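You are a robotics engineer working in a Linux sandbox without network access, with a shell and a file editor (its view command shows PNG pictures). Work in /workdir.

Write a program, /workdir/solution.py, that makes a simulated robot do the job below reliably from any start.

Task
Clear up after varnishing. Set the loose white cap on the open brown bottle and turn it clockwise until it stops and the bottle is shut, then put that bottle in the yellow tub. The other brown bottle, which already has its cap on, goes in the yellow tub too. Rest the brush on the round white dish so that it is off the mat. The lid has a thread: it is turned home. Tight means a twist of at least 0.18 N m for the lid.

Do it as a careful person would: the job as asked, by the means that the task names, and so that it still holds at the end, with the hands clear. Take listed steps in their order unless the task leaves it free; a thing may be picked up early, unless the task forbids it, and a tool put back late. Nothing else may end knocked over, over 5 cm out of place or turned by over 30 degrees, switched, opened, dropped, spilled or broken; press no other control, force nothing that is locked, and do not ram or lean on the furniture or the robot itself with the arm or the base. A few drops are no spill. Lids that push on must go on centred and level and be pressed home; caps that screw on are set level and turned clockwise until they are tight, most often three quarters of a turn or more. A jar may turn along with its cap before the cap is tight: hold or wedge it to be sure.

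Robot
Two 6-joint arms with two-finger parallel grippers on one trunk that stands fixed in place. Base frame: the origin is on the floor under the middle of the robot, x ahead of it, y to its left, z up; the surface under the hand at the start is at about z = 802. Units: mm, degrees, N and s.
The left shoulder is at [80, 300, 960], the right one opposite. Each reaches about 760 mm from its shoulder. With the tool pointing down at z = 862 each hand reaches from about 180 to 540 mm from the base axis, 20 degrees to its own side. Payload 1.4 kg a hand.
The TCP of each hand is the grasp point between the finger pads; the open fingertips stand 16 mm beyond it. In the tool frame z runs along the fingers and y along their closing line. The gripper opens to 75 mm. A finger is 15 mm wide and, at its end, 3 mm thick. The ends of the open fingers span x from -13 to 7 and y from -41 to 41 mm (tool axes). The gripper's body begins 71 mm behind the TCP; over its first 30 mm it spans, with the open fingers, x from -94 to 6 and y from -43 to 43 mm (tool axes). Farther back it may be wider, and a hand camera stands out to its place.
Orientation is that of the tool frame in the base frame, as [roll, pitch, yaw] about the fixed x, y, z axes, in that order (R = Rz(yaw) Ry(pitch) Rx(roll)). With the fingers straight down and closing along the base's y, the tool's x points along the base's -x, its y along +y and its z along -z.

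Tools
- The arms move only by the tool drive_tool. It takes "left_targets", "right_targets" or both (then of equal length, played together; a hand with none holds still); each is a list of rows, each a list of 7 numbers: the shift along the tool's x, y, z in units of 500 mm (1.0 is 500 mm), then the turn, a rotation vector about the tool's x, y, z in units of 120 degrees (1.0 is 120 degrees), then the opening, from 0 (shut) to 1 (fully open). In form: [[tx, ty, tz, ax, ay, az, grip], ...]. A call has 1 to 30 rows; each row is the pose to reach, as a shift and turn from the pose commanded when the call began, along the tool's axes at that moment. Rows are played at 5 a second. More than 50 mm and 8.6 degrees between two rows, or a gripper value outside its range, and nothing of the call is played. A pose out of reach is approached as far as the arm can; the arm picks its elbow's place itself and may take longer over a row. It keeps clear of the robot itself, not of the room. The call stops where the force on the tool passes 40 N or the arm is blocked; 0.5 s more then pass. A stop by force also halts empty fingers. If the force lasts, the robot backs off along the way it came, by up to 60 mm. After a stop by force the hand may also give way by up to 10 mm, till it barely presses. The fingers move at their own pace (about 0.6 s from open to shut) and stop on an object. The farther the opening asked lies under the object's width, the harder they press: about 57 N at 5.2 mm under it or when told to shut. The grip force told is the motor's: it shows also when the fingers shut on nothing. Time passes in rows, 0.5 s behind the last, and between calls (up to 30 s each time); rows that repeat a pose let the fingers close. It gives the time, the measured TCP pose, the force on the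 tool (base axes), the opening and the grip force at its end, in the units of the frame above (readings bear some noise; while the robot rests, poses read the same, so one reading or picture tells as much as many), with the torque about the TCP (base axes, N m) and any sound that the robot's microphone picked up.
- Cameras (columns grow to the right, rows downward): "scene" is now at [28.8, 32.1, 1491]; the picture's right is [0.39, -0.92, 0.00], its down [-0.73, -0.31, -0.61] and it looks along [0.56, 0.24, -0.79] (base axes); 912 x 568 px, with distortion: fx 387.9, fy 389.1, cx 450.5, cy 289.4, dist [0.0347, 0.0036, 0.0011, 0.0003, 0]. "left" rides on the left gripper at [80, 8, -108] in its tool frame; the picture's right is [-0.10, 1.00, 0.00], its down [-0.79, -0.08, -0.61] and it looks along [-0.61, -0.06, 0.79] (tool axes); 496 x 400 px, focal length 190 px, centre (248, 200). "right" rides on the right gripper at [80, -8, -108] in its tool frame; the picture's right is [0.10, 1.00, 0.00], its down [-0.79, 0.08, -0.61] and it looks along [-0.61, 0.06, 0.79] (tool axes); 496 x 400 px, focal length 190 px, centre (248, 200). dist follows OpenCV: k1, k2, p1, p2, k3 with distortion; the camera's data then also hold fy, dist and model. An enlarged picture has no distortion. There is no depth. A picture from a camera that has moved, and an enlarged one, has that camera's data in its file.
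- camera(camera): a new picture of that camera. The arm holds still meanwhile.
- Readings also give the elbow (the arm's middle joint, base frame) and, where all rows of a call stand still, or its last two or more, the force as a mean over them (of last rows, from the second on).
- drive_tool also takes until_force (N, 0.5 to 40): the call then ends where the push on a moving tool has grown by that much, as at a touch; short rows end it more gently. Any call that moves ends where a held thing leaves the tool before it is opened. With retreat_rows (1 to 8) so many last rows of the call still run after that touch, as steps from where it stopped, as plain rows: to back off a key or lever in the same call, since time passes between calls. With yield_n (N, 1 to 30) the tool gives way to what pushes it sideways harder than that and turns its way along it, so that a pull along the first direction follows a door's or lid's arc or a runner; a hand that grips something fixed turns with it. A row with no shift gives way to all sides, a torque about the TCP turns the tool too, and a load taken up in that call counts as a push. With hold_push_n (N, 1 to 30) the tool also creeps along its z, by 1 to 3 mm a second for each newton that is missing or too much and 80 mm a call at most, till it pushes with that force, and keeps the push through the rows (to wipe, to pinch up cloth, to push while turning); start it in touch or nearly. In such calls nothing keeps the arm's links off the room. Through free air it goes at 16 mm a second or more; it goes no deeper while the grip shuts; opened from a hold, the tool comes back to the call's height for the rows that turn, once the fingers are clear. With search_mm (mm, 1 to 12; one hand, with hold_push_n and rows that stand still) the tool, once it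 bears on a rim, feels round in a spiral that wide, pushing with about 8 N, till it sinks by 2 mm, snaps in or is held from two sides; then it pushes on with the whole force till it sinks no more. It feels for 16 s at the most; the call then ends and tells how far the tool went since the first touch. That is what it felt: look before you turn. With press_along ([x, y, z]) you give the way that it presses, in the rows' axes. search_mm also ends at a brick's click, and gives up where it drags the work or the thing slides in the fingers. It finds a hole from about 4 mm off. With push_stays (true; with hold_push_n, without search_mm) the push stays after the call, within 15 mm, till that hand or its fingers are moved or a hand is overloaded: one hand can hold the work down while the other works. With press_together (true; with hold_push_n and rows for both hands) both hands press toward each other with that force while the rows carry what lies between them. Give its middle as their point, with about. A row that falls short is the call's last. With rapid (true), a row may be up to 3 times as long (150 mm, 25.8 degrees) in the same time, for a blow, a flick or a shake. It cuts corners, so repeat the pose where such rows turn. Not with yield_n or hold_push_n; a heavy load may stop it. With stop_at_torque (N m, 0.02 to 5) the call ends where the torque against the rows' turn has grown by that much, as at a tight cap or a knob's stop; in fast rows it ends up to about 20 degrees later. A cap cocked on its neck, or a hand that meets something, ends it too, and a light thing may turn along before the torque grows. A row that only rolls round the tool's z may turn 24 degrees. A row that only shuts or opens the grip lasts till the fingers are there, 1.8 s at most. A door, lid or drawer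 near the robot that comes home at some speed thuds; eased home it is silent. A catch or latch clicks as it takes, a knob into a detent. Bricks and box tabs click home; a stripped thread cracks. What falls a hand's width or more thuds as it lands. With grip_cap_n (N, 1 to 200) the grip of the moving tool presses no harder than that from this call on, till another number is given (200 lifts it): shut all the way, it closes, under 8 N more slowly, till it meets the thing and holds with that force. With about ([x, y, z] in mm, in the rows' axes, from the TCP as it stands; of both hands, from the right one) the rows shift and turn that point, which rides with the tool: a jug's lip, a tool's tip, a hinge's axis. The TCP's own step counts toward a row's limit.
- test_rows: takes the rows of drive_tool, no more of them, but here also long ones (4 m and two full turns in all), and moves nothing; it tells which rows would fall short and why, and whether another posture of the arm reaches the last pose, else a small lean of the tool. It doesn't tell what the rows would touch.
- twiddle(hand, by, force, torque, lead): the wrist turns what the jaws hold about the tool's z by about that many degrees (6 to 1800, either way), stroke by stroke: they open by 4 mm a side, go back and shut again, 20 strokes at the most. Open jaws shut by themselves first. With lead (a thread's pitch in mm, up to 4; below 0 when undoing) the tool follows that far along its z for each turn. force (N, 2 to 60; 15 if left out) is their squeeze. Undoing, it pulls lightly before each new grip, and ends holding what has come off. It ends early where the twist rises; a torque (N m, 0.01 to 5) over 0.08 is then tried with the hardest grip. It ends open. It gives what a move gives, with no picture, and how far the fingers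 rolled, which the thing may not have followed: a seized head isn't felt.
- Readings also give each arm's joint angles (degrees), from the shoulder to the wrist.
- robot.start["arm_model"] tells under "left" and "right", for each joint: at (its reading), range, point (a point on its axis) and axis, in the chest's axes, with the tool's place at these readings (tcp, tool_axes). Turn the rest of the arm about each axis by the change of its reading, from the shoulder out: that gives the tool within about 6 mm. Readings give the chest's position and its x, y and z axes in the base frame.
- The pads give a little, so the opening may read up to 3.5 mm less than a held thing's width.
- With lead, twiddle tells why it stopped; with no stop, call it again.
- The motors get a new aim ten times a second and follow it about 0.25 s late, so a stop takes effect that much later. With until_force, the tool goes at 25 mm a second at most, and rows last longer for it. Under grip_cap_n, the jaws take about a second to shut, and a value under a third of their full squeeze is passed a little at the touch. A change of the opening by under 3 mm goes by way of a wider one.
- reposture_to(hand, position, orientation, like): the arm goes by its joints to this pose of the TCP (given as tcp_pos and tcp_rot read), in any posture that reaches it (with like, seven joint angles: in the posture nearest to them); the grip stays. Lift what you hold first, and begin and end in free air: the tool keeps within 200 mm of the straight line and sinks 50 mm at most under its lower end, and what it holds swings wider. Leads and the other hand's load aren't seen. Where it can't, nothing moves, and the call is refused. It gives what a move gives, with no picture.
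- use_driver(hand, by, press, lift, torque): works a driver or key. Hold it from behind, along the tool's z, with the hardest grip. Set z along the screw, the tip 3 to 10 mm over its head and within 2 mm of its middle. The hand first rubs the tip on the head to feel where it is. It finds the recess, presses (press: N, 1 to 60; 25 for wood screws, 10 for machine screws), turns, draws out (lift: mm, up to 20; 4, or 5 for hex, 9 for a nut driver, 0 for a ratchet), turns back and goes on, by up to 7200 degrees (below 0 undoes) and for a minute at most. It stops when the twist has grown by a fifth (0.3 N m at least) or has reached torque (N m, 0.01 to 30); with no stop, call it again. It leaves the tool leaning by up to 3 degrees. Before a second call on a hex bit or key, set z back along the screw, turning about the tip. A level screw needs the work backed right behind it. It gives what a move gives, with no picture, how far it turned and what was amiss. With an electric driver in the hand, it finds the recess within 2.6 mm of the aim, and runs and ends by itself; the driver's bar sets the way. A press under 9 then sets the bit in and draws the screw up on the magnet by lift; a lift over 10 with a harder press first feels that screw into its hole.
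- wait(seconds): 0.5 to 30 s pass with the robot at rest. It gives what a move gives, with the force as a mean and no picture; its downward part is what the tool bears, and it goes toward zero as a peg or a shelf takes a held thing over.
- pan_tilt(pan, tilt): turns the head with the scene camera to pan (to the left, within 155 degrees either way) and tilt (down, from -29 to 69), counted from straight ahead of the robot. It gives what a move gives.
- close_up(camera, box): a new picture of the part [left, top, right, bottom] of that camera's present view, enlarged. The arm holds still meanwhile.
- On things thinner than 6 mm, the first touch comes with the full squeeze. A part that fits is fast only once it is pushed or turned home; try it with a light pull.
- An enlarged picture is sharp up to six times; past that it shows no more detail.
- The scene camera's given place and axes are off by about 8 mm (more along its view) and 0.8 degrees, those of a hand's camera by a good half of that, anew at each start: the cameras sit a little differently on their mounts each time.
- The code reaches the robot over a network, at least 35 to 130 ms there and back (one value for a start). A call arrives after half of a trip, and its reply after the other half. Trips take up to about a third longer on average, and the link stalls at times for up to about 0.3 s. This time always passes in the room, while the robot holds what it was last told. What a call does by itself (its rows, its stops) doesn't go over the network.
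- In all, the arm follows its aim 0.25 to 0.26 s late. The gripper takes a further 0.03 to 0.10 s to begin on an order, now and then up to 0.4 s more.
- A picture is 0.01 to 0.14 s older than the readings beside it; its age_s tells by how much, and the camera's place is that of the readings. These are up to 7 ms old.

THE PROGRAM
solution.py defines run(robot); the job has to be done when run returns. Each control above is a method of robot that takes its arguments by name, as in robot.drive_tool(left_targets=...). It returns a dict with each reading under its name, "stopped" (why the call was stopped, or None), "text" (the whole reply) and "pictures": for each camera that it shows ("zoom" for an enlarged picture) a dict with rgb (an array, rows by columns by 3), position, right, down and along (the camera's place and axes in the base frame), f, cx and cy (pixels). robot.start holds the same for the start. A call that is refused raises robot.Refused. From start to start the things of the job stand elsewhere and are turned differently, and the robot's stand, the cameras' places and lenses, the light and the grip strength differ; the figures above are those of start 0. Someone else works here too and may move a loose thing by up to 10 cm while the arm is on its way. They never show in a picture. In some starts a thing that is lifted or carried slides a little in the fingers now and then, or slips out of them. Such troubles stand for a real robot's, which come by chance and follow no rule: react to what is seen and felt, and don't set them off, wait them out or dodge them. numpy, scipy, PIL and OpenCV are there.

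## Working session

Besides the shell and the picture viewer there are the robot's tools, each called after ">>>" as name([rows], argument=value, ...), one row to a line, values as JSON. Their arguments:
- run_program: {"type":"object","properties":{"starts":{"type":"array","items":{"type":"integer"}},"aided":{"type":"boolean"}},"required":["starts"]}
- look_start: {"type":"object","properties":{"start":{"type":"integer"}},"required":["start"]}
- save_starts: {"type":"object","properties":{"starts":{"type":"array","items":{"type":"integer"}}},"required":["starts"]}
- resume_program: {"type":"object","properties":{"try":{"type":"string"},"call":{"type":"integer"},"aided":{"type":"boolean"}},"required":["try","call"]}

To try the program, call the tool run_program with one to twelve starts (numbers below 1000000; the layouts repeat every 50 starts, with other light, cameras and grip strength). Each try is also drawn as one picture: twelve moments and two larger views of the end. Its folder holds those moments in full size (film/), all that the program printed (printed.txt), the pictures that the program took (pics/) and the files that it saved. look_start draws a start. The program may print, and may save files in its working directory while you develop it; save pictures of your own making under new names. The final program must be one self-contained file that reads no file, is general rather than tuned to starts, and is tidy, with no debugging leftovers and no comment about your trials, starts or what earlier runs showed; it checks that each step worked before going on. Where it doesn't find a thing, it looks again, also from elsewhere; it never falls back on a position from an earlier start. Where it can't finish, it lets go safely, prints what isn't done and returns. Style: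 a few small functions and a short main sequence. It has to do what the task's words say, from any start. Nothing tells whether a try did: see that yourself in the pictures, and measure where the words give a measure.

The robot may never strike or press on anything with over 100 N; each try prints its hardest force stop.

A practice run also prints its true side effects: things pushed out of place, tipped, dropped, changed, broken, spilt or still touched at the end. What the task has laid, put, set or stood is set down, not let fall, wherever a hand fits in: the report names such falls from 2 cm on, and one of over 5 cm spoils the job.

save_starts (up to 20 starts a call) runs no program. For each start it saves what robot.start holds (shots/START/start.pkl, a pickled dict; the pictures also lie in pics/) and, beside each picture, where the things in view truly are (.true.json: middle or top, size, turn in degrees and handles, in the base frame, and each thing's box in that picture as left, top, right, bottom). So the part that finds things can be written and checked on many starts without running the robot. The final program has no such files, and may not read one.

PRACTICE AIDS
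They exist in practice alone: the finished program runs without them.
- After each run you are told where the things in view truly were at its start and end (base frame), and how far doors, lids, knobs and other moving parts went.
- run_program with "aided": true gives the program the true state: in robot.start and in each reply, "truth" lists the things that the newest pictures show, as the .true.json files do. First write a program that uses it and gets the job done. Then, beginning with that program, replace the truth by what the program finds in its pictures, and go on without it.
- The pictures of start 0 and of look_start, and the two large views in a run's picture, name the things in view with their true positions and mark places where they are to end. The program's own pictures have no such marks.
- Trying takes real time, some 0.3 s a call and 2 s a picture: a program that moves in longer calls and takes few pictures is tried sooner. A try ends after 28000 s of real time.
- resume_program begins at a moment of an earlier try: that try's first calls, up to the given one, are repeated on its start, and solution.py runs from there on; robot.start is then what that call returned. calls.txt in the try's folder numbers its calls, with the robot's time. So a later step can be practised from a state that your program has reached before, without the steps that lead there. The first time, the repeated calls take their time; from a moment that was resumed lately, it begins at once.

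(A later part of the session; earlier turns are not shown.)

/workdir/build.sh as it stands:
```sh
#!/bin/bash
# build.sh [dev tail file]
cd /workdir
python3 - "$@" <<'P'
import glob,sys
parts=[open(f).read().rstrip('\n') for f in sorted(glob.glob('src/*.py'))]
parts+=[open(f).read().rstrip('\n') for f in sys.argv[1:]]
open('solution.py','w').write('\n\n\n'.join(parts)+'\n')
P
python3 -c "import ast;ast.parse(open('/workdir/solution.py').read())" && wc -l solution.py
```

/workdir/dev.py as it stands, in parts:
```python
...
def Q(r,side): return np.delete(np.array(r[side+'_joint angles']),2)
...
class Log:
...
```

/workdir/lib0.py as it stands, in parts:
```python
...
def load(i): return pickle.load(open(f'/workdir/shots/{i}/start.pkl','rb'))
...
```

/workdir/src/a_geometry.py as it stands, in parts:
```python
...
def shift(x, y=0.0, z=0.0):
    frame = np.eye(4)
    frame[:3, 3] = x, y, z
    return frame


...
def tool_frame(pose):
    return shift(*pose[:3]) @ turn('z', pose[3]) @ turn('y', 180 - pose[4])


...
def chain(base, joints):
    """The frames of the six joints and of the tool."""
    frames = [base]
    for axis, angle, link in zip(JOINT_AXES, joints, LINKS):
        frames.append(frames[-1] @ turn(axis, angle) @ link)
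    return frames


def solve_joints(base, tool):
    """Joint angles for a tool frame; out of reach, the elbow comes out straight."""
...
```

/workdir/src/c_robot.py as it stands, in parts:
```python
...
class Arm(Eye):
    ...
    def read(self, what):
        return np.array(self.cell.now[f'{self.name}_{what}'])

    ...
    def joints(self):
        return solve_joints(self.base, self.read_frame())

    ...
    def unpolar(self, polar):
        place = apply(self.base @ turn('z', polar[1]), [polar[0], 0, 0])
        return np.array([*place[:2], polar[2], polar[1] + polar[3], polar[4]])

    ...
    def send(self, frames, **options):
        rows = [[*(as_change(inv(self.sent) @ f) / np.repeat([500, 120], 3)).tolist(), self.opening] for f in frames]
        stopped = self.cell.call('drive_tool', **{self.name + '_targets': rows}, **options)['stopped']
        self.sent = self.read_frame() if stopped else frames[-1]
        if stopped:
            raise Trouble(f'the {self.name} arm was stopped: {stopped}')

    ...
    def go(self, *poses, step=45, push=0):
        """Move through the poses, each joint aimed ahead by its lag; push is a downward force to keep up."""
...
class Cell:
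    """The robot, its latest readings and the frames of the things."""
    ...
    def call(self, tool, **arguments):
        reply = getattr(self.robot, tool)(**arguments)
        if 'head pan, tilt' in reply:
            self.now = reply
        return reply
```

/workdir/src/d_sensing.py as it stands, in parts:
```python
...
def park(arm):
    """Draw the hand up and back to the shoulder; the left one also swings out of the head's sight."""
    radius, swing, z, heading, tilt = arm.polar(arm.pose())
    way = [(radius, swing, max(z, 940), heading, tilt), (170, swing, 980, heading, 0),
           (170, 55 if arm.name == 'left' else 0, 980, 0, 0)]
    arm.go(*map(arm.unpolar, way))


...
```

```bash
cd /workdir && cat runs/013_start7/printed.txt
```

```text
null 16.5 lag [ 0.2   0.52 -0.24  0.16 -0.14 -0.24] err [ 0.47 -1.94  3.26] F [-6.9 -2.9 -2.4]
null 17.3 lag [ 0.2   0.52 -0.21  0.13 -0.14 -0.24] err [ 0.47 -1.94  3.36] F [-7.  -3.2 -1.9]
null 18.1 lag [ 0.19  0.51 -0.19  0.12 -0.14 -0.25] err [ 0.47 -1.84  3.36] F [-5.5 -2.2 -2.3]
null 18.9 lag [ 0.19  0.51 -0.19  0.12 -0.14 -0.25] err [ 0.47 -1.84  3.36] F [-5.2 -3.2 -2.7]
null 19.7 lag [ 0.18  0.5  -0.18  0.11 -0.15 -0.26] err [ 0.47 -1.74  3.36] F [-6.2 -2.9 -2.3]
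null 20.5 lag [ 0.18  0.47 -0.16  0.12 -0.14 -0.25] err [ 0.57 -1.74  3.26] F [-6.2 -3.4 -3. ]
null 21.3 lag [ 0.17  0.46 -0.14  0.11 -0.15 -0.27] err [ 0.57 -1.64  3.26] F [-7.  -3.4 -2.4]
null 22.1 lag [ 0.18  0.46 -0.14  0.11 -0.1  -0.17] err [ 0.57 -1.64  3.26] F [-6.4 -2.7 -1.5]
null 22.9 lag [ 0.17  0.45 -0.09  0.08 -0.11 -0.18] err [ 0.57 -1.54  3.36] F [-7.2 -2.6 -2.2]
null 23.7 lag [ 0.17  0.45 -0.09  0.08 -0.11 -0.18] err [ 0.57 -1.54  3.36] F [-6.  -2.  -2.2]
null 24.5 lag [ 0.14  0.43 -0.11  0.12 -0.12 -0.2 ] err [ 0.57 -1.34  3.16] F [-11.2  -5.4  -4.1]
null 25.3 lag [ 0.14  0.43 -0.11  0.12 -0.12 -0.2 ] err [ 0.57 -1.34  3.16] F [-7.1 -2.4 -2.2]
wait 26.9 lag [ 0.14  0.39 -0.04  0.09 -0.12 -0.21] err [ 0.67 -1.24  3.16] F [-6.7 -3.1 -2.5]
wait 28.5 lag [ 0.13  0.38  0.01  0.05 -0.13 -0.22] err [ 0.67 -1.14  3.26] F [-7.4 -3.2 -2.4]
wait 30.1 lag [ 0.11  0.36  0.02  0.05 -0.13 -0.23] err [ 0.67 -1.04  3.26] F [-6.1 -2.5 -2.1]
wait 31.7 lag [ 0.11  0.5  -0.23  0.27 -0.13 -0.23] err [ 0.67 -1.04  3.26] F [-5.4 -2.3 -2.5]
wait 33.4 lag [ 0.11  0.46 -0.16  0.24 -0.13 -0.23] err [ 0.77 -0.94  3.26] F [-6.  -2.3 -1.2]
wait 35.0 lag [ 0.1   0.45 -0.14  0.23 -0.14 -0.24] err [ 0.77 -0.84  3.26] F [-5.5 -1.3 -2.2]
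null10 37.6 lag [ 0.1   0.45 -0.18  0.26 -0.14 -0.24] err [ 0.77 -0.84  3.16] F [-6.1 -2.  -1.7]
null10 40.2 lag [ 0.09  0.41 -0.11  0.23 -0.14 -0.25] err [ 0.87 -0.74  3.16] F [-4.8 -2.7 -1.6]
null10 42.8 lag [ 0.08  0.4  -0.09  0.22 -0.1  -0.16] err [ 0.87 -0.64  3.16] F [-5.1 -2.5 -1.5]
null10 45.4 lag [ 0.08  0.4  -0.09  0.22 -0.1  -0.16] err [ 0.87 -0.64  3.16] F [-5.  -2.7 -1.6]
null10 48.0 lag [ 0.08  0.36 -0.02  0.19 -0.1  -0.17] err [ 0.97 -0.54  3.16] F [-4.5 -1.6 -1.9]
null10 50.6 lag [ 0.07  0.35  0.    0.19 -0.11 -0.18] err [ 0.97 -0.44  3.16] F [-4.4 -1.2 -1.9]
roll 51.4 lag [ 0.06  0.35  0.    0.19 -0.11 -0.14] err [ 0.97 -0.44  3.16] F [-4.2 -1.2 -1.6]
roll 52.2 lag [ 0.06  0.35  0.    0.19 -0.11 -0.09] err [ 0.97 -0.44  3.16] F [-4.8 -2.2 -1.2]
roll 53.0 lag [ 0.05  0.35  0.    0.19 -0.11 -0.04] err [ 0.97 -0.44  3.16] F [-4.4 -1.5 -1.3]
roll 53.8 lag [ 0.04  0.34  0.02  0.18 -0.12 -0.01] err [ 0.97 -0.34  3.16] F [-4.4 -1.9 -0.6]
roll 54.6 lag [ 0.22  0.27  0.22  0.04 -0.13  0.03] err [ 1.67 -1.84  3.56] F [4.9 2.  2.3]
roll 55.4 lag [ 0.08  0.25  0.21  0.07 -0.14  0.04] err [ 1.37 -0.74  3.36] F [1.5 0.4 0.9]
roll 56.2 lag [ 0.07  0.28  0.16  0.09 -0.15  0.09] err [ 1.27 -0.74  3.36] F [ 0.2 -0.3  0.4]
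roll 57.0 lag [ 0.03  0.29  0.13  0.12 -0.17  0.1 ] err [ 1.17 -0.44  3.26] F [-1.6  0.1 -1. ]
roll 57.8 lag [-0.02  0.29  0.17  0.08 -0.15  0.19] err [ 0.97 -0.04  3.46] F [ 1.4 -0.6  1.9]
roll 58.6 lag [-0.03  0.3   0.14  0.1  -0.15  0.24] err [ 0.97 -0.04  3.36] F [1.8 0.7 1.7]
roll 59.4 lag [-0.03  0.3   0.11  0.13 -0.15  0.28] err [ 0.97 -0.04  3.26] F [-0.8 -1.3 -0.1]
roll 60.2 lag [-0.04  0.33  0.05  0.15 -0.15  0.32] err [ 0.87 -0.04  3.26] F [-0.8 -0.1  0.2]
roll 61.0 lag [-0.04  0.33  0.05  0.15 -0.16  0.37] err [ 0.87 -0.04  3.26] F [-1.3 -0.3 -0.1]
roll 61.9 lag [-0.09  0.23  0.14  0.07 -0.11  0.11] err [0.57 0.66 2.76] F [-11.9  -4.1  -4.8]
roll 62.7 lag [-0.01  0.22  0.2   0.02 -0.16  0.05] err [ 0.87 -0.14  2.96] F [-3.9 -1.6 -2. ]
roll 63.5 lag [-0.01  0.22  0.2   0.02 -0.16  0.1 ] err [ 0.87 -0.14  2.96] F [-3.5 -0.8 -1.2]
wait 65.0 lag [-0.01  0.22  0.2   0.02 -0.16  0.1 ] err [ 0.87 -0.14  2.96] F [-3.9 -1.9 -0.7]
wait 66.6 lag [-0.01  0.22  0.2   0.02 -0.16  0.1 ] err [ 0.87 -0.14  2.96] F [-3.2 -2.  -0.6]
wait 68.2 lag [-0.01  0.19  0.25 -0.   -0.16  0.1 ] err [ 0.97 -0.14  2.96] F [-4.6 -2.3 -1.5]
wait 69.8 lag [-0.01  0.19  0.25 -0.   -0.16  0.1 ] err [ 0.97 -0.14  2.96] F [-4.4 -1.6 -0.5]
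wait 71.4 lag [-0.02  0.18  0.27 -0.01 -0.16  0.09] err [ 0.97 -0.04  2.96] F [-3.2 -1.8 -1.1]
wait 73.0 lag [-0.02  0.18  0.27 -0.01 -0.16  0.09] err [ 0.97 -0.04  2.96] F [-3.4 -1.8 -0.5]
z.3 73.8 lag [-0.02  0.16  0.36 -0.09 -0.16  0.09] err [ 0.97 -0.04  3.26] F [-3.1 -1.6 -1.2]
z.3 74.7 lag [-0.01  0.12  0.53 -0.21 -0.16  0.1 ] err [ 1.07 -0.04  3.66] F [-0.3  0.1  0.2]
z.3 75.5 lag [-0.08  0.15  0.5  -0.21 -0.14  0.13] err [0.77 0.46 3.76] F [1.3 0.2 1.6]
z.3 76.3 lag [-0.05  0.08  0.49 -0.33 -0.13  0.16] err [0.37 0.06 2.96] F [2.7 0.9 2.4]
z.3 77.1 lag [-0.05  0.1   0.5  -0.36 -0.13  0.15] err [0.27 0.06 3.16] F [2.  1.1 1.3]
z.3 77.9 lag [-0.04  0.07  0.59 -0.43 -0.12  0.17] err [ 0.37 -0.04  3.36] F [2.1 0.9 2.6]
z.3 78.7 lag [ 0.01  0.07  0.66 -0.49 -0.15  0.11] err [ 0.47 -0.44  3.66] F [3.1 0.8 1.4]
z.3 79.5 lag [-0.05  0.08  0.68 -0.51 -0.13  0.15] err [0.27 0.06 3.76] F [-3.3 -0.8  0.6]
z.3 80.3 lag [-0.03  0.11  0.42 -0.39 -0.12  0.17] err [-0.03 -0.24  2.76] F [6.7 2.2 4.2]
z.3 81.1 lag [ 0.    0.01  0.59 -0.56 -0.11  0.2 ] err [-0.03 -0.54  2.66] F [1.6 1.1 2.2]
z.3 81.9 lag [ 0.   -0.    0.67 -0.63 -0.11  0.2 ] err [-0.03 -0.54  2.96] F [2.3 1.1 0.7]
z.3 82.7 lag [-0.    0.02  0.29 -0.28 -0.11  0.2 ] err [ 0.07 -0.44  1.46] F [3.2 1.4 2.2]
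z.3 83.5 lag [ 0.01  0.02  0.33 -0.32 -0.1   0.21] err [ 0.07 -0.54  1.66] F [2.7 1.7 1.4]
z.3 84.3 lag [-0.12 -0.09  0.14 -0.21 -0.16  0.09] err [-0.53  0.36 -0.24] F [2.2 0.8 2.6]
z.3 85.1 lag [-0.05  0.02  0.02 -0.1  -0.13  0.15] err [-0.33 -0.14  0.16] F [3.4 1.1 1.4]
z.3 85.9 lag [-0.02 -0.11  0.26 -0.32 -0.11  0.18] err [-0.23 -0.44  0.16] F [-1.5 -0.8 -0.8]
z.3x5 87.5 lag [-0.07 -0.16  0.71 -0.51 -0.14  0.14] err [0.37 0.26 1.96] F [1.3 1.5 1.2]
z.3x5 89.1 lag [-0.02 -0.22  1.11 -0.65 -0.12  0.18] err [1.37 0.16 3.46] F [2.3 0.3 2. ]
z.3x5 90.7 lag [ 0.01 -0.25  0.37 -0.38 -0.15  0.12] err [-0.03 -0.64 -0.54] F [-3.7 -1.9 -1.3]
z.3x5 92.3 lag [-0.03 -0.38  0.94 -0.62 -0.12  0.17] err [0.87 0.06 1.26] F [0.7 1.  1.2]
z.3x5 93.9 lag [-0.06 -0.43  0.25 -0.39 -0.13  0.14] err [-0.73 -0.24 -2.64] F [5.9 2.  1.9]
z.3x5 95.5 lag [-0.06 -0.39  0.45 -0.52 -0.13  0.14] err [-0.53 -0.14 -1.44] F [0.9 0.2 0.7]
z.3x5 97.1 lag [-0.06 -0.55  0.37 -0.28 -0.13  0.14] err [ 0.07  0.06 -2.94] F [4.9 1.7 1.6]
z.3x5 98.7 lag [-0.06 -0.58  0.74 -0.62 -0.13  0.14] err [ 0.07  0.06 -1.54] F [ 1.7  0.1 -0.4]
z.3x5 100.3 lag [-0.04 -0.6   0.79 -0.65 -0.12  0.16] err [ 0.17 -0.04 -1.44] F [4.3 1.6 1.9]
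z.3x5 102.0 lag [-0.1  -0.61  1.05 -0.71 -0.15  0.11] err [ 0.77  0.66 -0.14] F [2.9 0.6 1.3]
z.3x5 103.5 lag [-0.11 -0.61  0.91 -0.57 -0.15  0.1 ] err [ 0.77  0.76 -0.74] F [4.5 0.4 1.3]
z.3x5 105.2 lag [-0.12 -0.77  1.21 -0.9  -0.16  0.09] err [ 0.47  0.76 -0.84] F [2.7 0.5 0.6]
z.3x5 106.8 lag [-0.11 -0.72  0.96 -0.61 -0.15  0.1 ] err [ 0.77  0.76 -1.44] F [4.3 1.6 1.4]
z.3x5 108.3 lag [-0.03 -0.76  0.8  -0.51 -0.12  0.17] err [ 0.77  0.06 -2.54] F [3.8 2.4 1.1]
z.3x5 110.0 lag [-0.04 -0.74  1.08 -0.59 -0.12  0.17] err [ 1.47  0.36 -1.04] F [4.  0.9 1.7]
z.3x5 111.6 lag [-0.11 -0.8   0.83 -0.49 -0.15  0.09] err [ 0.67  0.76 -2.74] F [2.3 0.6 1. ]
z+2 112.4 lag [-0.08 -0.73  0.26  0.01 -0.14  0.12] err [ 0.57  0.46 -4.74] F [-2.1  0.4 -1.4]
z+2 113.2 lag [-0.06 -0.73  0.14  0.12 -0.13  0.15] err [ 0.67  0.26 -5.24] F [ 0.9  0.7 -1.1]
z+2 114.0 lag [-0.14 -0.74  0.16  0.22 -0.17  0.07] err [ 0.87  1.06 -5.14] F [-2.4 -1.5 -2.3]
z+2 114.8 lag [ 0.   -0.74  0.36  0.11 -0.15  0.11] err [ 1.67  0.06 -4.14] F [-7.2 -3.7 -3.5]
z+2 115.6 lag [-0.13 -0.53  0.19  0.28 -0.16  0.08] err [ 1.37  1.16 -3.14] F [-10.1  -4.   -3.1]
z+2 116.4 lag [-0.12 -0.52  0.27  0.19 -0.16  0.09] err [ 1.37  1.06 -2.74] F [-4.5 -1.2 -2.9]
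z+2 117.2 lag [ 0.03 -0.48  0.29  0.03 -0.14  0.13] err [ 1.27 -0.34 -2.44] F [-9.5 -3.5 -3.9]
z+2 118.0 lag [ 0.04 -0.42  0.04  0.22 -0.13  0.14] err [ 1.17 -0.44 -3.14] F [-9.6 -3.5 -4.3]
z+2 118.8 lag [-0.02 -0.3   0.43  0.1  -0.16  0.09] err [ 1.97  0.36 -0.04] F [-7.  -2.7 -2.3]
z+2 119.6 lag [ 0.06 -0.23  0.11  0.25 -0.13  0.16] err [ 1.67 -0.44 -1.04] F [-5.2 -1.5 -1.9]
z+2 120.4 lag [ 0.   -0.13  0.03  0.23 -0.15  0.11] err [ 1.17 -0.14 -0.64] F [-6.2 -2.4 -2.5]
z+2 121.2 lag [-0.04  0.04  0.2   0.3  -0.13  0.16] err [1.87 0.56 1.76] F [-5.4 -2.4 -1.7]
z+2 122.1 lag [-0.04 -0.24  0.82  0.05 -0.13  0.16] err [2.97 0.96 2.56] F [-5.5 -1.9 -2.7]
z+2 122.9 lag [-0.04 -0.28  0.81 -0.2  -0.13  0.16] err [1.97 0.56 1.86] F [-3.6 -2.  -2.1]
z+2 123.7 lag [-0.   -0.27  0.59  0.02 -0.15  0.11] err [2.17 0.26 0.96] F [-5.8 -2.4 -2.8]
z+2 124.5 lag [-0.02 -0.21  0.85 -0.   -0.16  0.09] err [2.87 0.66 2.86] F [-6.3 -2.4 -2.4]
z-2 hold 126.3 lag [ 0.01 -0.34  1.11 -0.43 -0.15  0.12] err [2.17 0.16 2.66] F [1.9 1.3 1.8]
z-2 hold 128.1 lag [-0.01 -0.46  1.65 -0.85 -0.16  0.1 ] err [2.27 0.36 4.16] F [1.9 1.1 0.5]
z-2 hold 129.9 lag [ 0.06 -0.67  1.8  -1.09 -0.12  0.16] err [ 2.07 -0.34  2.96] F [3.1 1.  1.5]
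z-2 hold 131.7 lag [ 0.03 -0.81  1.52 -0.97 -0.14  0.14] err [ 1.57 -0.24  0.36] F [0.4 0.5 0.8]
z-2 hold 133.6 lag [-0.01 -0.85  1.79 -1.1  -0.16  0.1 ] err [1.87 0.26 1.36] F [3.3 0.7 3.1]
z-2 hold 135.4 lag [-0.03 -0.93  1.11 -0.64 -0.12  0.17] err [ 1.27  0.26 -2.54] F [5.4 2.1 1.4]
z-2 hold 137.2 lag [-0.05 -0.92  0.93 -0.67 -0.13  0.15] err [ 0.47  0.16 -3.44] F [4.4 1.4 1.4]
z-2 hold 139.0 lag [-0.03 -1.11  1.36 -0.91 -0.12  0.17] err [ 1.07  0.16 -2.94] F [5.7 2.4 2. ]
z-2 hold 140.8 lag [-0.03 -1.21  1.57 -1.02 -0.12  0.17] err [ 1.37  0.26 -2.74] F [4.6 1.2 0.9]
z-2 hold 142.6 lag [-0.02 -1.25  1.24 -0.75 -0.11  0.18] err [ 1.27  0.16 -4.64] F [4.3 2.2 2. ]
z-2 hold 144.4 lag [-0.03 -1.27  1.33 -0.72 -0.12  0.17] err [ 1.67  0.36 -4.24] F [5.4 1.2 1.5]
z-2 hold 146.3 lag [-0.07 -1.3   0.91 -0.57 -0.13  0.13] err [ 0.57  0.36 -6.64] F [6.2 1.8 0.9]
```

```bash
cd /workdir && cat > t18.py <<'E'
exec(open('off.py').read())
base=shift(60,-300,960)
for r,z,t in ((500,960,25),(420,890,20),(480,890,20),(480,890,30),(550,890,35),(550,890,45),(400,930,10),(330,930,20),(600,820,34),(600,820,45)):
    print(r,z,t,solve_joints(base,tool_frame([60+r,-300,z,0,t])))
E
python3 t18.py
cat > exp/e5.py <<'E'
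def run(robot):
    robot = dev.Log(robot)
    cell = Cell(robot)
    for arm in cell.arms:
        cell.call('reposture_to', hand=arm.name, position=arm.read('tcp_pos').tolist(), orientation=arm.read('tcp_rot').tolist())
        park(arm)
    arm = cell.arms[0]
    arm.go(arm.unpolar((420, 10, 920, 0, 30)))
    out = []
    for j in (2, 1, 3, 0):
        aim = solve_joints(arm.base, arm.sent)
        for d in [0.1] * 30 + [-0.1] * 30:
            aim = aim.copy(); aim[j] += d
            arm.send([chain(arm.base, aim)[-1]])
            out.append((j, aim, arm.joints(), dev.Q(cell.now, 'right'), arm.read('wrist_force')))
    pickle.dump(out, open('steps.pkl', 'wb'))
E
./build.sh exp/head.py exp/e5.py
```

```text
500 960 25 [ 0.   39.6  42.89 72.51 -0.    0.  ]
420 890 20 [ 0.   26.03 79.23 54.74 -0.    0.  ]
480 890 20 [ 0.   39.8  57.48 62.72 -0.    0.  ]
480 890 30 [ 0.   30.7  74.68 44.62 -0.    0.  ]
550 890 35 [ 0.   42.83 56.66 45.52 -0.    0.  ]
550 890 45 [ 0.   35.51 73.91 25.58 -0.    0.  ]
400 930 10 [ 0.   29.47 64.06 76.47 -0.    0.  ]
330 930 20 [ 0.    4.87 97.07 58.06 -0.    0.  ]
600 820 34 [ 0.   62.01 37.14 46.85 -0.    0.  ]
600 820 45 [ 0.   52.52 60.74 21.74 -0.    0.  ]
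746 solution.py
```

>>> run_program(starts=[7])

```text
start 7: the program ran to its end; ended at 208 s after 245 calls; force stops 0; side effects: none; picture: runs/014_start7/film.png
truly, at the start (base frame, mm): varnish bottle middle [448.0, -33.0, 839.0], turned 72.0 degrees; yellow parts tub middle [657.0, 57.0, 829.0], turned 9.0 degrees; varnish bottle middle [449.0, 30.0, 835.0], turned -90.0 degrees; glue brush middle [355.0, 203.0, 808.0], turned -111.0 degrees; glue dish middle [697.0, 232.0, 816.0], turned -149.0 degrees; lid middle [569.0, -210.0, 807.0], turned -90.0 degrees; long spacer block middle [570.0, -486.0, 825.0], turned -90.0 degrees; lid middle [449.0, 30.0, 867.0], turned -90.0 degrees; taped riser block middle [602.0, 612.0, 881.0], turned -90.0 degrees; short stop block middle [585.0, 688.0, 980.0], turned -110.0 degrees
truly, at the end (base frame, mm): varnish bottle middle [448.0, -33.0, 839.0], turned 72.0 degrees; yellow parts tub middle [657.0, 57.0, 829.0], turned 9.0 degrees; varnish bottle middle [449.0, 30.0, 835.0], turned -90.0 degrees; glue brush middle [355.0, 203.0, 808.0], turned -111.0 degrees; glue dish middle [697.0, 232.0, 816.0], turned -149.0 degrees; lid middle [569.0, -210.0, 807.0], turned -90.0 degrees; lid middle [449.0, 30.0, 867.0], turned -90.0 degrees; long spacer block middle [570.0, -486.0, 825.0], turned -90.0 degrees
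```

```bash
cd /workdir && cat > t17.py <<'E'
import pickle,numpy as np
np.set_printoptions(precision=2,suppress=True,linewidth=220)
o=pickle.load(open('runs/014_start7/steps.pkl','rb'))
for i,j in enumerate((2,1,3,0)):
    A=np.array([x[1] for x in o if x[0]==j]); Q=np.array([x[2] for x in o if x[0]==j]); R=np.array([x[3] for x in o if x[0]==j])
    print('joint',j); print((A-Q)[:30,j]); print((A-Q)[30:,j]); print(' read', (R[:,j]-R[0,j])[:30]);print(' read', (R[:,j]-R[0,j])[30:]); print(' others sd',(A-Q).std(0), R.std(0))
E
python3 t17.py
```

```text
joint 2
[-0.62 -0.4  -0.4  -0.22 -0.14 -0.04  0.06  0.16  0.23  0.3   0.17  0.19  0.08  0.17  0.18  0.26  0.31  0.36  0.48  0.53  0.35  0.52  0.52  0.26  0.31  0.43  0.26  0.26  0.4   0.49]
[ 0.34  0.2   0.13  0.12  0.06  0.12  0.02  0.02 -0.    0.22  0.08  0.09 -0.05 -0.17 -0.28 -0.35 -0.3  -0.35 -0.35 -0.14  0.    0.08  0.05  0.03 -0.11 -0.23 -0.3  -0.12 -0.17 -0.26]
 read [ 0.   0.   0.   0.  -0.1 -0.1 -0.1 -0.1 -0.1  0.   0.2  0.3  0.5  0.5  0.6  0.7  0.7  0.7  0.7  0.7  1.   1.   1.1  1.5  1.5  1.5  1.7  1.8  1.8  1.8]
 read [ 1.8  1.8  1.8  1.8  1.8  1.6  1.6  1.5  1.5  1.1  1.1  1.   1.   1.   1.   1.   0.9  0.8  0.7  0.4  0.2  0.  -0.1 -0.1 -0.1 -0.1 -0.1 -0.4 -0.4 -0.4]
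 others sd [0.07 0.15 0.27 0.16 0.05 0.11] [0.06 0.15 0.71 0.15 0.03 0.11]
joint 1
[0.27 0.34 0.43 0.54 0.61 0.71 0.49 0.58 0.4  0.29 0.33 0.32 0.41 0.46 0.55 0.47 0.51 0.61 0.24 0.34 0.31 0.33 0.43 0.53 0.39 0.49 0.59 0.5  0.58 0.68]
[ 0.58  0.38  0.26  0.16  0.07 -0.01 -0.12 -0.22 -0.31 -0.4  -0.45 -0.54 -0.67 -0.76 -0.7  -0.8  -0.8  -0.85 -0.76 -0.85 -0.81 -0.92 -0.69 -0.69 -0.8  -1.01 -0.92 -0.98 -1.08 -1.18]
 read [ 0.  -0.1  0.   0.   0.   0.   0.3  0.3  0.5  0.7  0.8  1.   1.   1.   1.   1.3  1.3  1.3  1.7  1.7  1.9  2.   2.   2.   2.2  2.2  2.2  2.4  2.4  2.4]
 read [2.4 2.5 2.5 2.5 2.5 2.5 2.5 2.5 2.5 2.5 2.5 2.5 2.5 2.4 2.3 2.3 2.2 2.1 2.  1.9 1.8 1.9 1.5 1.5 1.4 1.4 1.3 1.3 1.3 1.2]
 others sd [0.06 0.6  0.19 0.14 0.03 0.04] [0.06 0.82 0.19 0.14 0.   0.  ]
joint 3
[-0.03  0.03  0.15  0.35  0.42  0.21  0.3   0.37 -0.09  0.05  0.16  0.28 -0.03  0.05  0.15  0.23 -0.12 -0.06  0.04  0.09 -0.25 -0.17 -0.09  0.01  0.18 -0.12  0.    0.08  0.09  0.12]
[-0.15 -0.14 -0.35 -0.32 -0.2  -0.27 -0.41 -0.49 -0.17 -0.22 -0.34 -0.43 -0.55 -0.32 -0.4  -0.52 -0.58 -0.53 -0.6  -0.7  -0.82 -0.83 -0.94 -0.88 -0.1  -0.19 -0.28 -0.38 -0.48  0.09]
 read [0.  0.  0.  0.  0.1 0.3 0.3 0.5 0.8 0.8 0.8 0.8 1.3 1.3 1.3 1.3 1.8 1.8 1.8 1.8 2.3 2.3 2.3 2.3 2.3 2.6 2.6 2.7 2.7 2.9]
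 read [ 3.   3.   3.   3.   2.6  2.6  2.6  2.6  2.2  2.2  2.2  2.2  2.2  1.9  1.9  1.9  1.8  1.7  1.6  1.6  1.6  1.5  1.5  1.5  0.6  0.6  0.6  0.6  0.6 -0.1]
 others sd [0.05 0.19 0.09 0.32 0.04 0.03] [0.06 0.2  0.08 0.92 0.   0.02]
joint 0
[0.07 0.16 0.19 0.26 0.2  0.11 0.2  0.3  0.21 0.29 0.4  0.3  0.27 0.36 0.45 0.4  0.37 0.31 0.39 0.36 0.39 0.49 0.4  0.39 0.47 0.4  0.28 0.39 0.36 0.45]
[ 0.38  0.27  0.27  0.17  0.1   0.08  0.04  0.03 -0.1  -0.11 -0.1  -0.2  -0.13 -0.   -0.04 -0.09 -0.18 -0.14 -0.19 -0.07 -0.17 -0.18 -0.28 -0.19 -0.28 -0.33 -0.28 -0.4  -0.3  -0.22]
 read [0.  0.  0.1 0.1 0.3 0.5 0.5 0.5 0.7 0.7 0.7 0.9 1.  1.  1.  1.2 1.3 1.5 1.5 1.6 1.8 1.8 1.9 2.  2.  2.2 2.4 2.4 2.5 2.5]
 read [2.5 2.5 2.4 2.4 2.4 2.3 2.3 2.2 2.2 2.1 2.  2.  1.8 1.6 1.6 1.5 1.5 1.3 1.3 1.1 1.1 1.  1.  0.8 0.7 0.7 0.5 0.5 0.4 0.2]
 others sd [0.25 0.06 0.12 0.1  0.05 0.09] [0.77 0.07 0.1  0.1  0.05 0.07]
```

```bash
cd /workdir && ls runs/009_start35/pics runs/008_start35/pics | tr '\n' ' '; cat mont.py; python3 -c "
import json;print(json.load(open('shots/35/pics/000_scene.true.json')))" | head -c 1500
```

```text
runs/008_start35/pics: 000_left.json 000_left.png 000_right.json 000_right.png 000_scene.json 000_scene.png 007_scene.json 007_scene.png 008_zoom.json 008_zoom.png 009_zoom.json 009_zoom.png 010_zoom.json 010_zoom.png 011_zoom.json 011_zoom.png 012_zoom.json 012_zoom.png 013_zoom.json 013_zoom.png 014_zoom.json 014_zoom.png 015_zoom.json 015_zoom.png 016_zoom.json 016_zoom.png 020_zoom.json 020_zoom.png 022_right.json 022_right.png 025_right.json 025_right.png 027_right.json 027_right.png 030_right.json 030_right.png 032_right.json 032_right.png 033_zoom.json 033_zoom.png 037_right.json 037_right.png 038_zoom.json 038_zoom.png 056_right.json 056_right.png 060_right.json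 060_right.png 061_zoom.json 061_zoom.png 070_right.json 070_right.png 071_zoom.json 071_zoom.png 072_scene.json 072_scene.png 073_zoom.json 073_zoom.png  runs/009_start35/pics: 074_zoom.json 074_zoom.png 077_zoom.json 077_zoom.png 086_zoom.json 086_zoom.png 090_zoom.json 090_zoom.png 092_zoom.json 092_zoom.png 095_zoom.json 095_zoom.png 097_zoom.json 097_zoom.png 099_zoom.json 099_zoom.png 101_zoom.json 101_zoom.png 104_zoom.json 104_zoom.png 106_zoom.json 106_zoom.png 108_zoom.json 108_zoom.png import sys, cv2, numpy as np
def mont(ims, cols, h=None, labels=None):
    h=h or ims[0].shape[0]
    ims=[cv2.resize(i,(int(round(i.shape[1]*h/i.shape[0])),h),interpolation=cv2.INTER_AREA if h<i.shape[0] else cv2.INTER_CUBIC) for i in ims]
    if labels:
        for i,l in zip(ims,labels): cv2.putText(i,str(l),(4,16),0,0.5,(0,255,255),1)
    rows=[np.hstack(ims[i:i+cols]) for i in range(0,len(ims),cols)]
    w=max(r.shape[1] for r in rows)
    return np.vstack([np.pad(r,((0,0),(0,w-r.shape[1]),(0,0))) for r in rows])
if __name__=='__main__':
    out,cols,h=sys.argv[1],int(sys.argv[2]),int(sys.argv[3])
    fs=sys.argv[4:]
    cv2.imwrite(out,mont([cv2.imread(f) for f in fs],cols,h,[f.split('/')[-1][:-4] for f in fs]))
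{'time_s': 0.0, 'things': [{'name': 'varnish bottle', 'centre': [420.0, -146.0, 839.0], 'size': [40.0, 40.0, 76.0], 'yaw': 143.0, 'tilt': 0, 'foot_top_z': [801.0, 877.0], 'box': [496, 188, 522, 226]}, {'name': 'yellow parts tub', 'centre': [553.0, 14.0, 829.0], 'size': [130.0, 100.0, 55.0], 'yaw': -96.0, 'tilt': 0, 'foot_top_z': [801.0, 856.0], 'box': [378, 121, 451, 184]}, {'name': 'varnish bottle', 'centre': [283.0, 30.0, 835.0], 'size': [40.0, 40.0, 68.0], 'yaw': -90.0, 'tilt': 0, 'foot_top_z': [801.0, 869.0], 'box': [400, 273, 426, 302]}, {'name': 'glue brush', 'centre': [278.0, 149.0, 808.0], 'size': [165.0, 38.0, 12.0], 'yaw': 5.0, 'tilt': 0, 'foot_top_z': [801.0, 814.0], 'handles': [[230.0, 145.0, 807.0]], 'box': [329, 253, 355, 349]}, {'name': 'glue dish', 'centre': [521.0, 255.0, 816.0], 'size': [84.0, 82.0, 29.0], 'yaw': 101.0, 'tilt': 0, 'foot_top_z': [801.0, 830.0], 'box': [266, 155, 310, 199]}, {'name': 'lid', 'centre': [403.0, -210.0, 807.0], 'size': [26.0, 26.0, 11.0], 'yaw': -90.0, 'tilt': 0, 'foot_top_z': [801.0, 812.0], 'box': [536, 213, 551, 229]}, {'name': 'long spacer block', 'centre': [520.0, -486.0, 825.0], 'size': [20.0, 40.0, 50.0], 'yaw': -90.0, 'tilt': 0, 'foot_top_z': [800.0, 850.0], 'box': [669, 135, 697, 170]}, {'name': 'lid', 'centre': [283.0, 30.0, 867.0], 'size': [26.0, 26.0, 11.0], 'yaw': -90.0, 'tilt': 0, 'foot_top_z': [862.0, 873.0], 'box': [402, 268, 420, 285]}, {'name': 'taped riser block', 'centre': [552.0, 612.0, 881.0], 'size': [200.0,
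```

```bash
cd /workdir && P=runs/008_start35/pics; Q=runs/009_start35/pics; python3 mont.py v/m.png 3 400 $P/033_zoom.png $P/038_zoom.png $P/070_right.png $P/071_zoom.png $Q/086_zoom.png $Q/108_zoom.png
```

```text
(no output)
```

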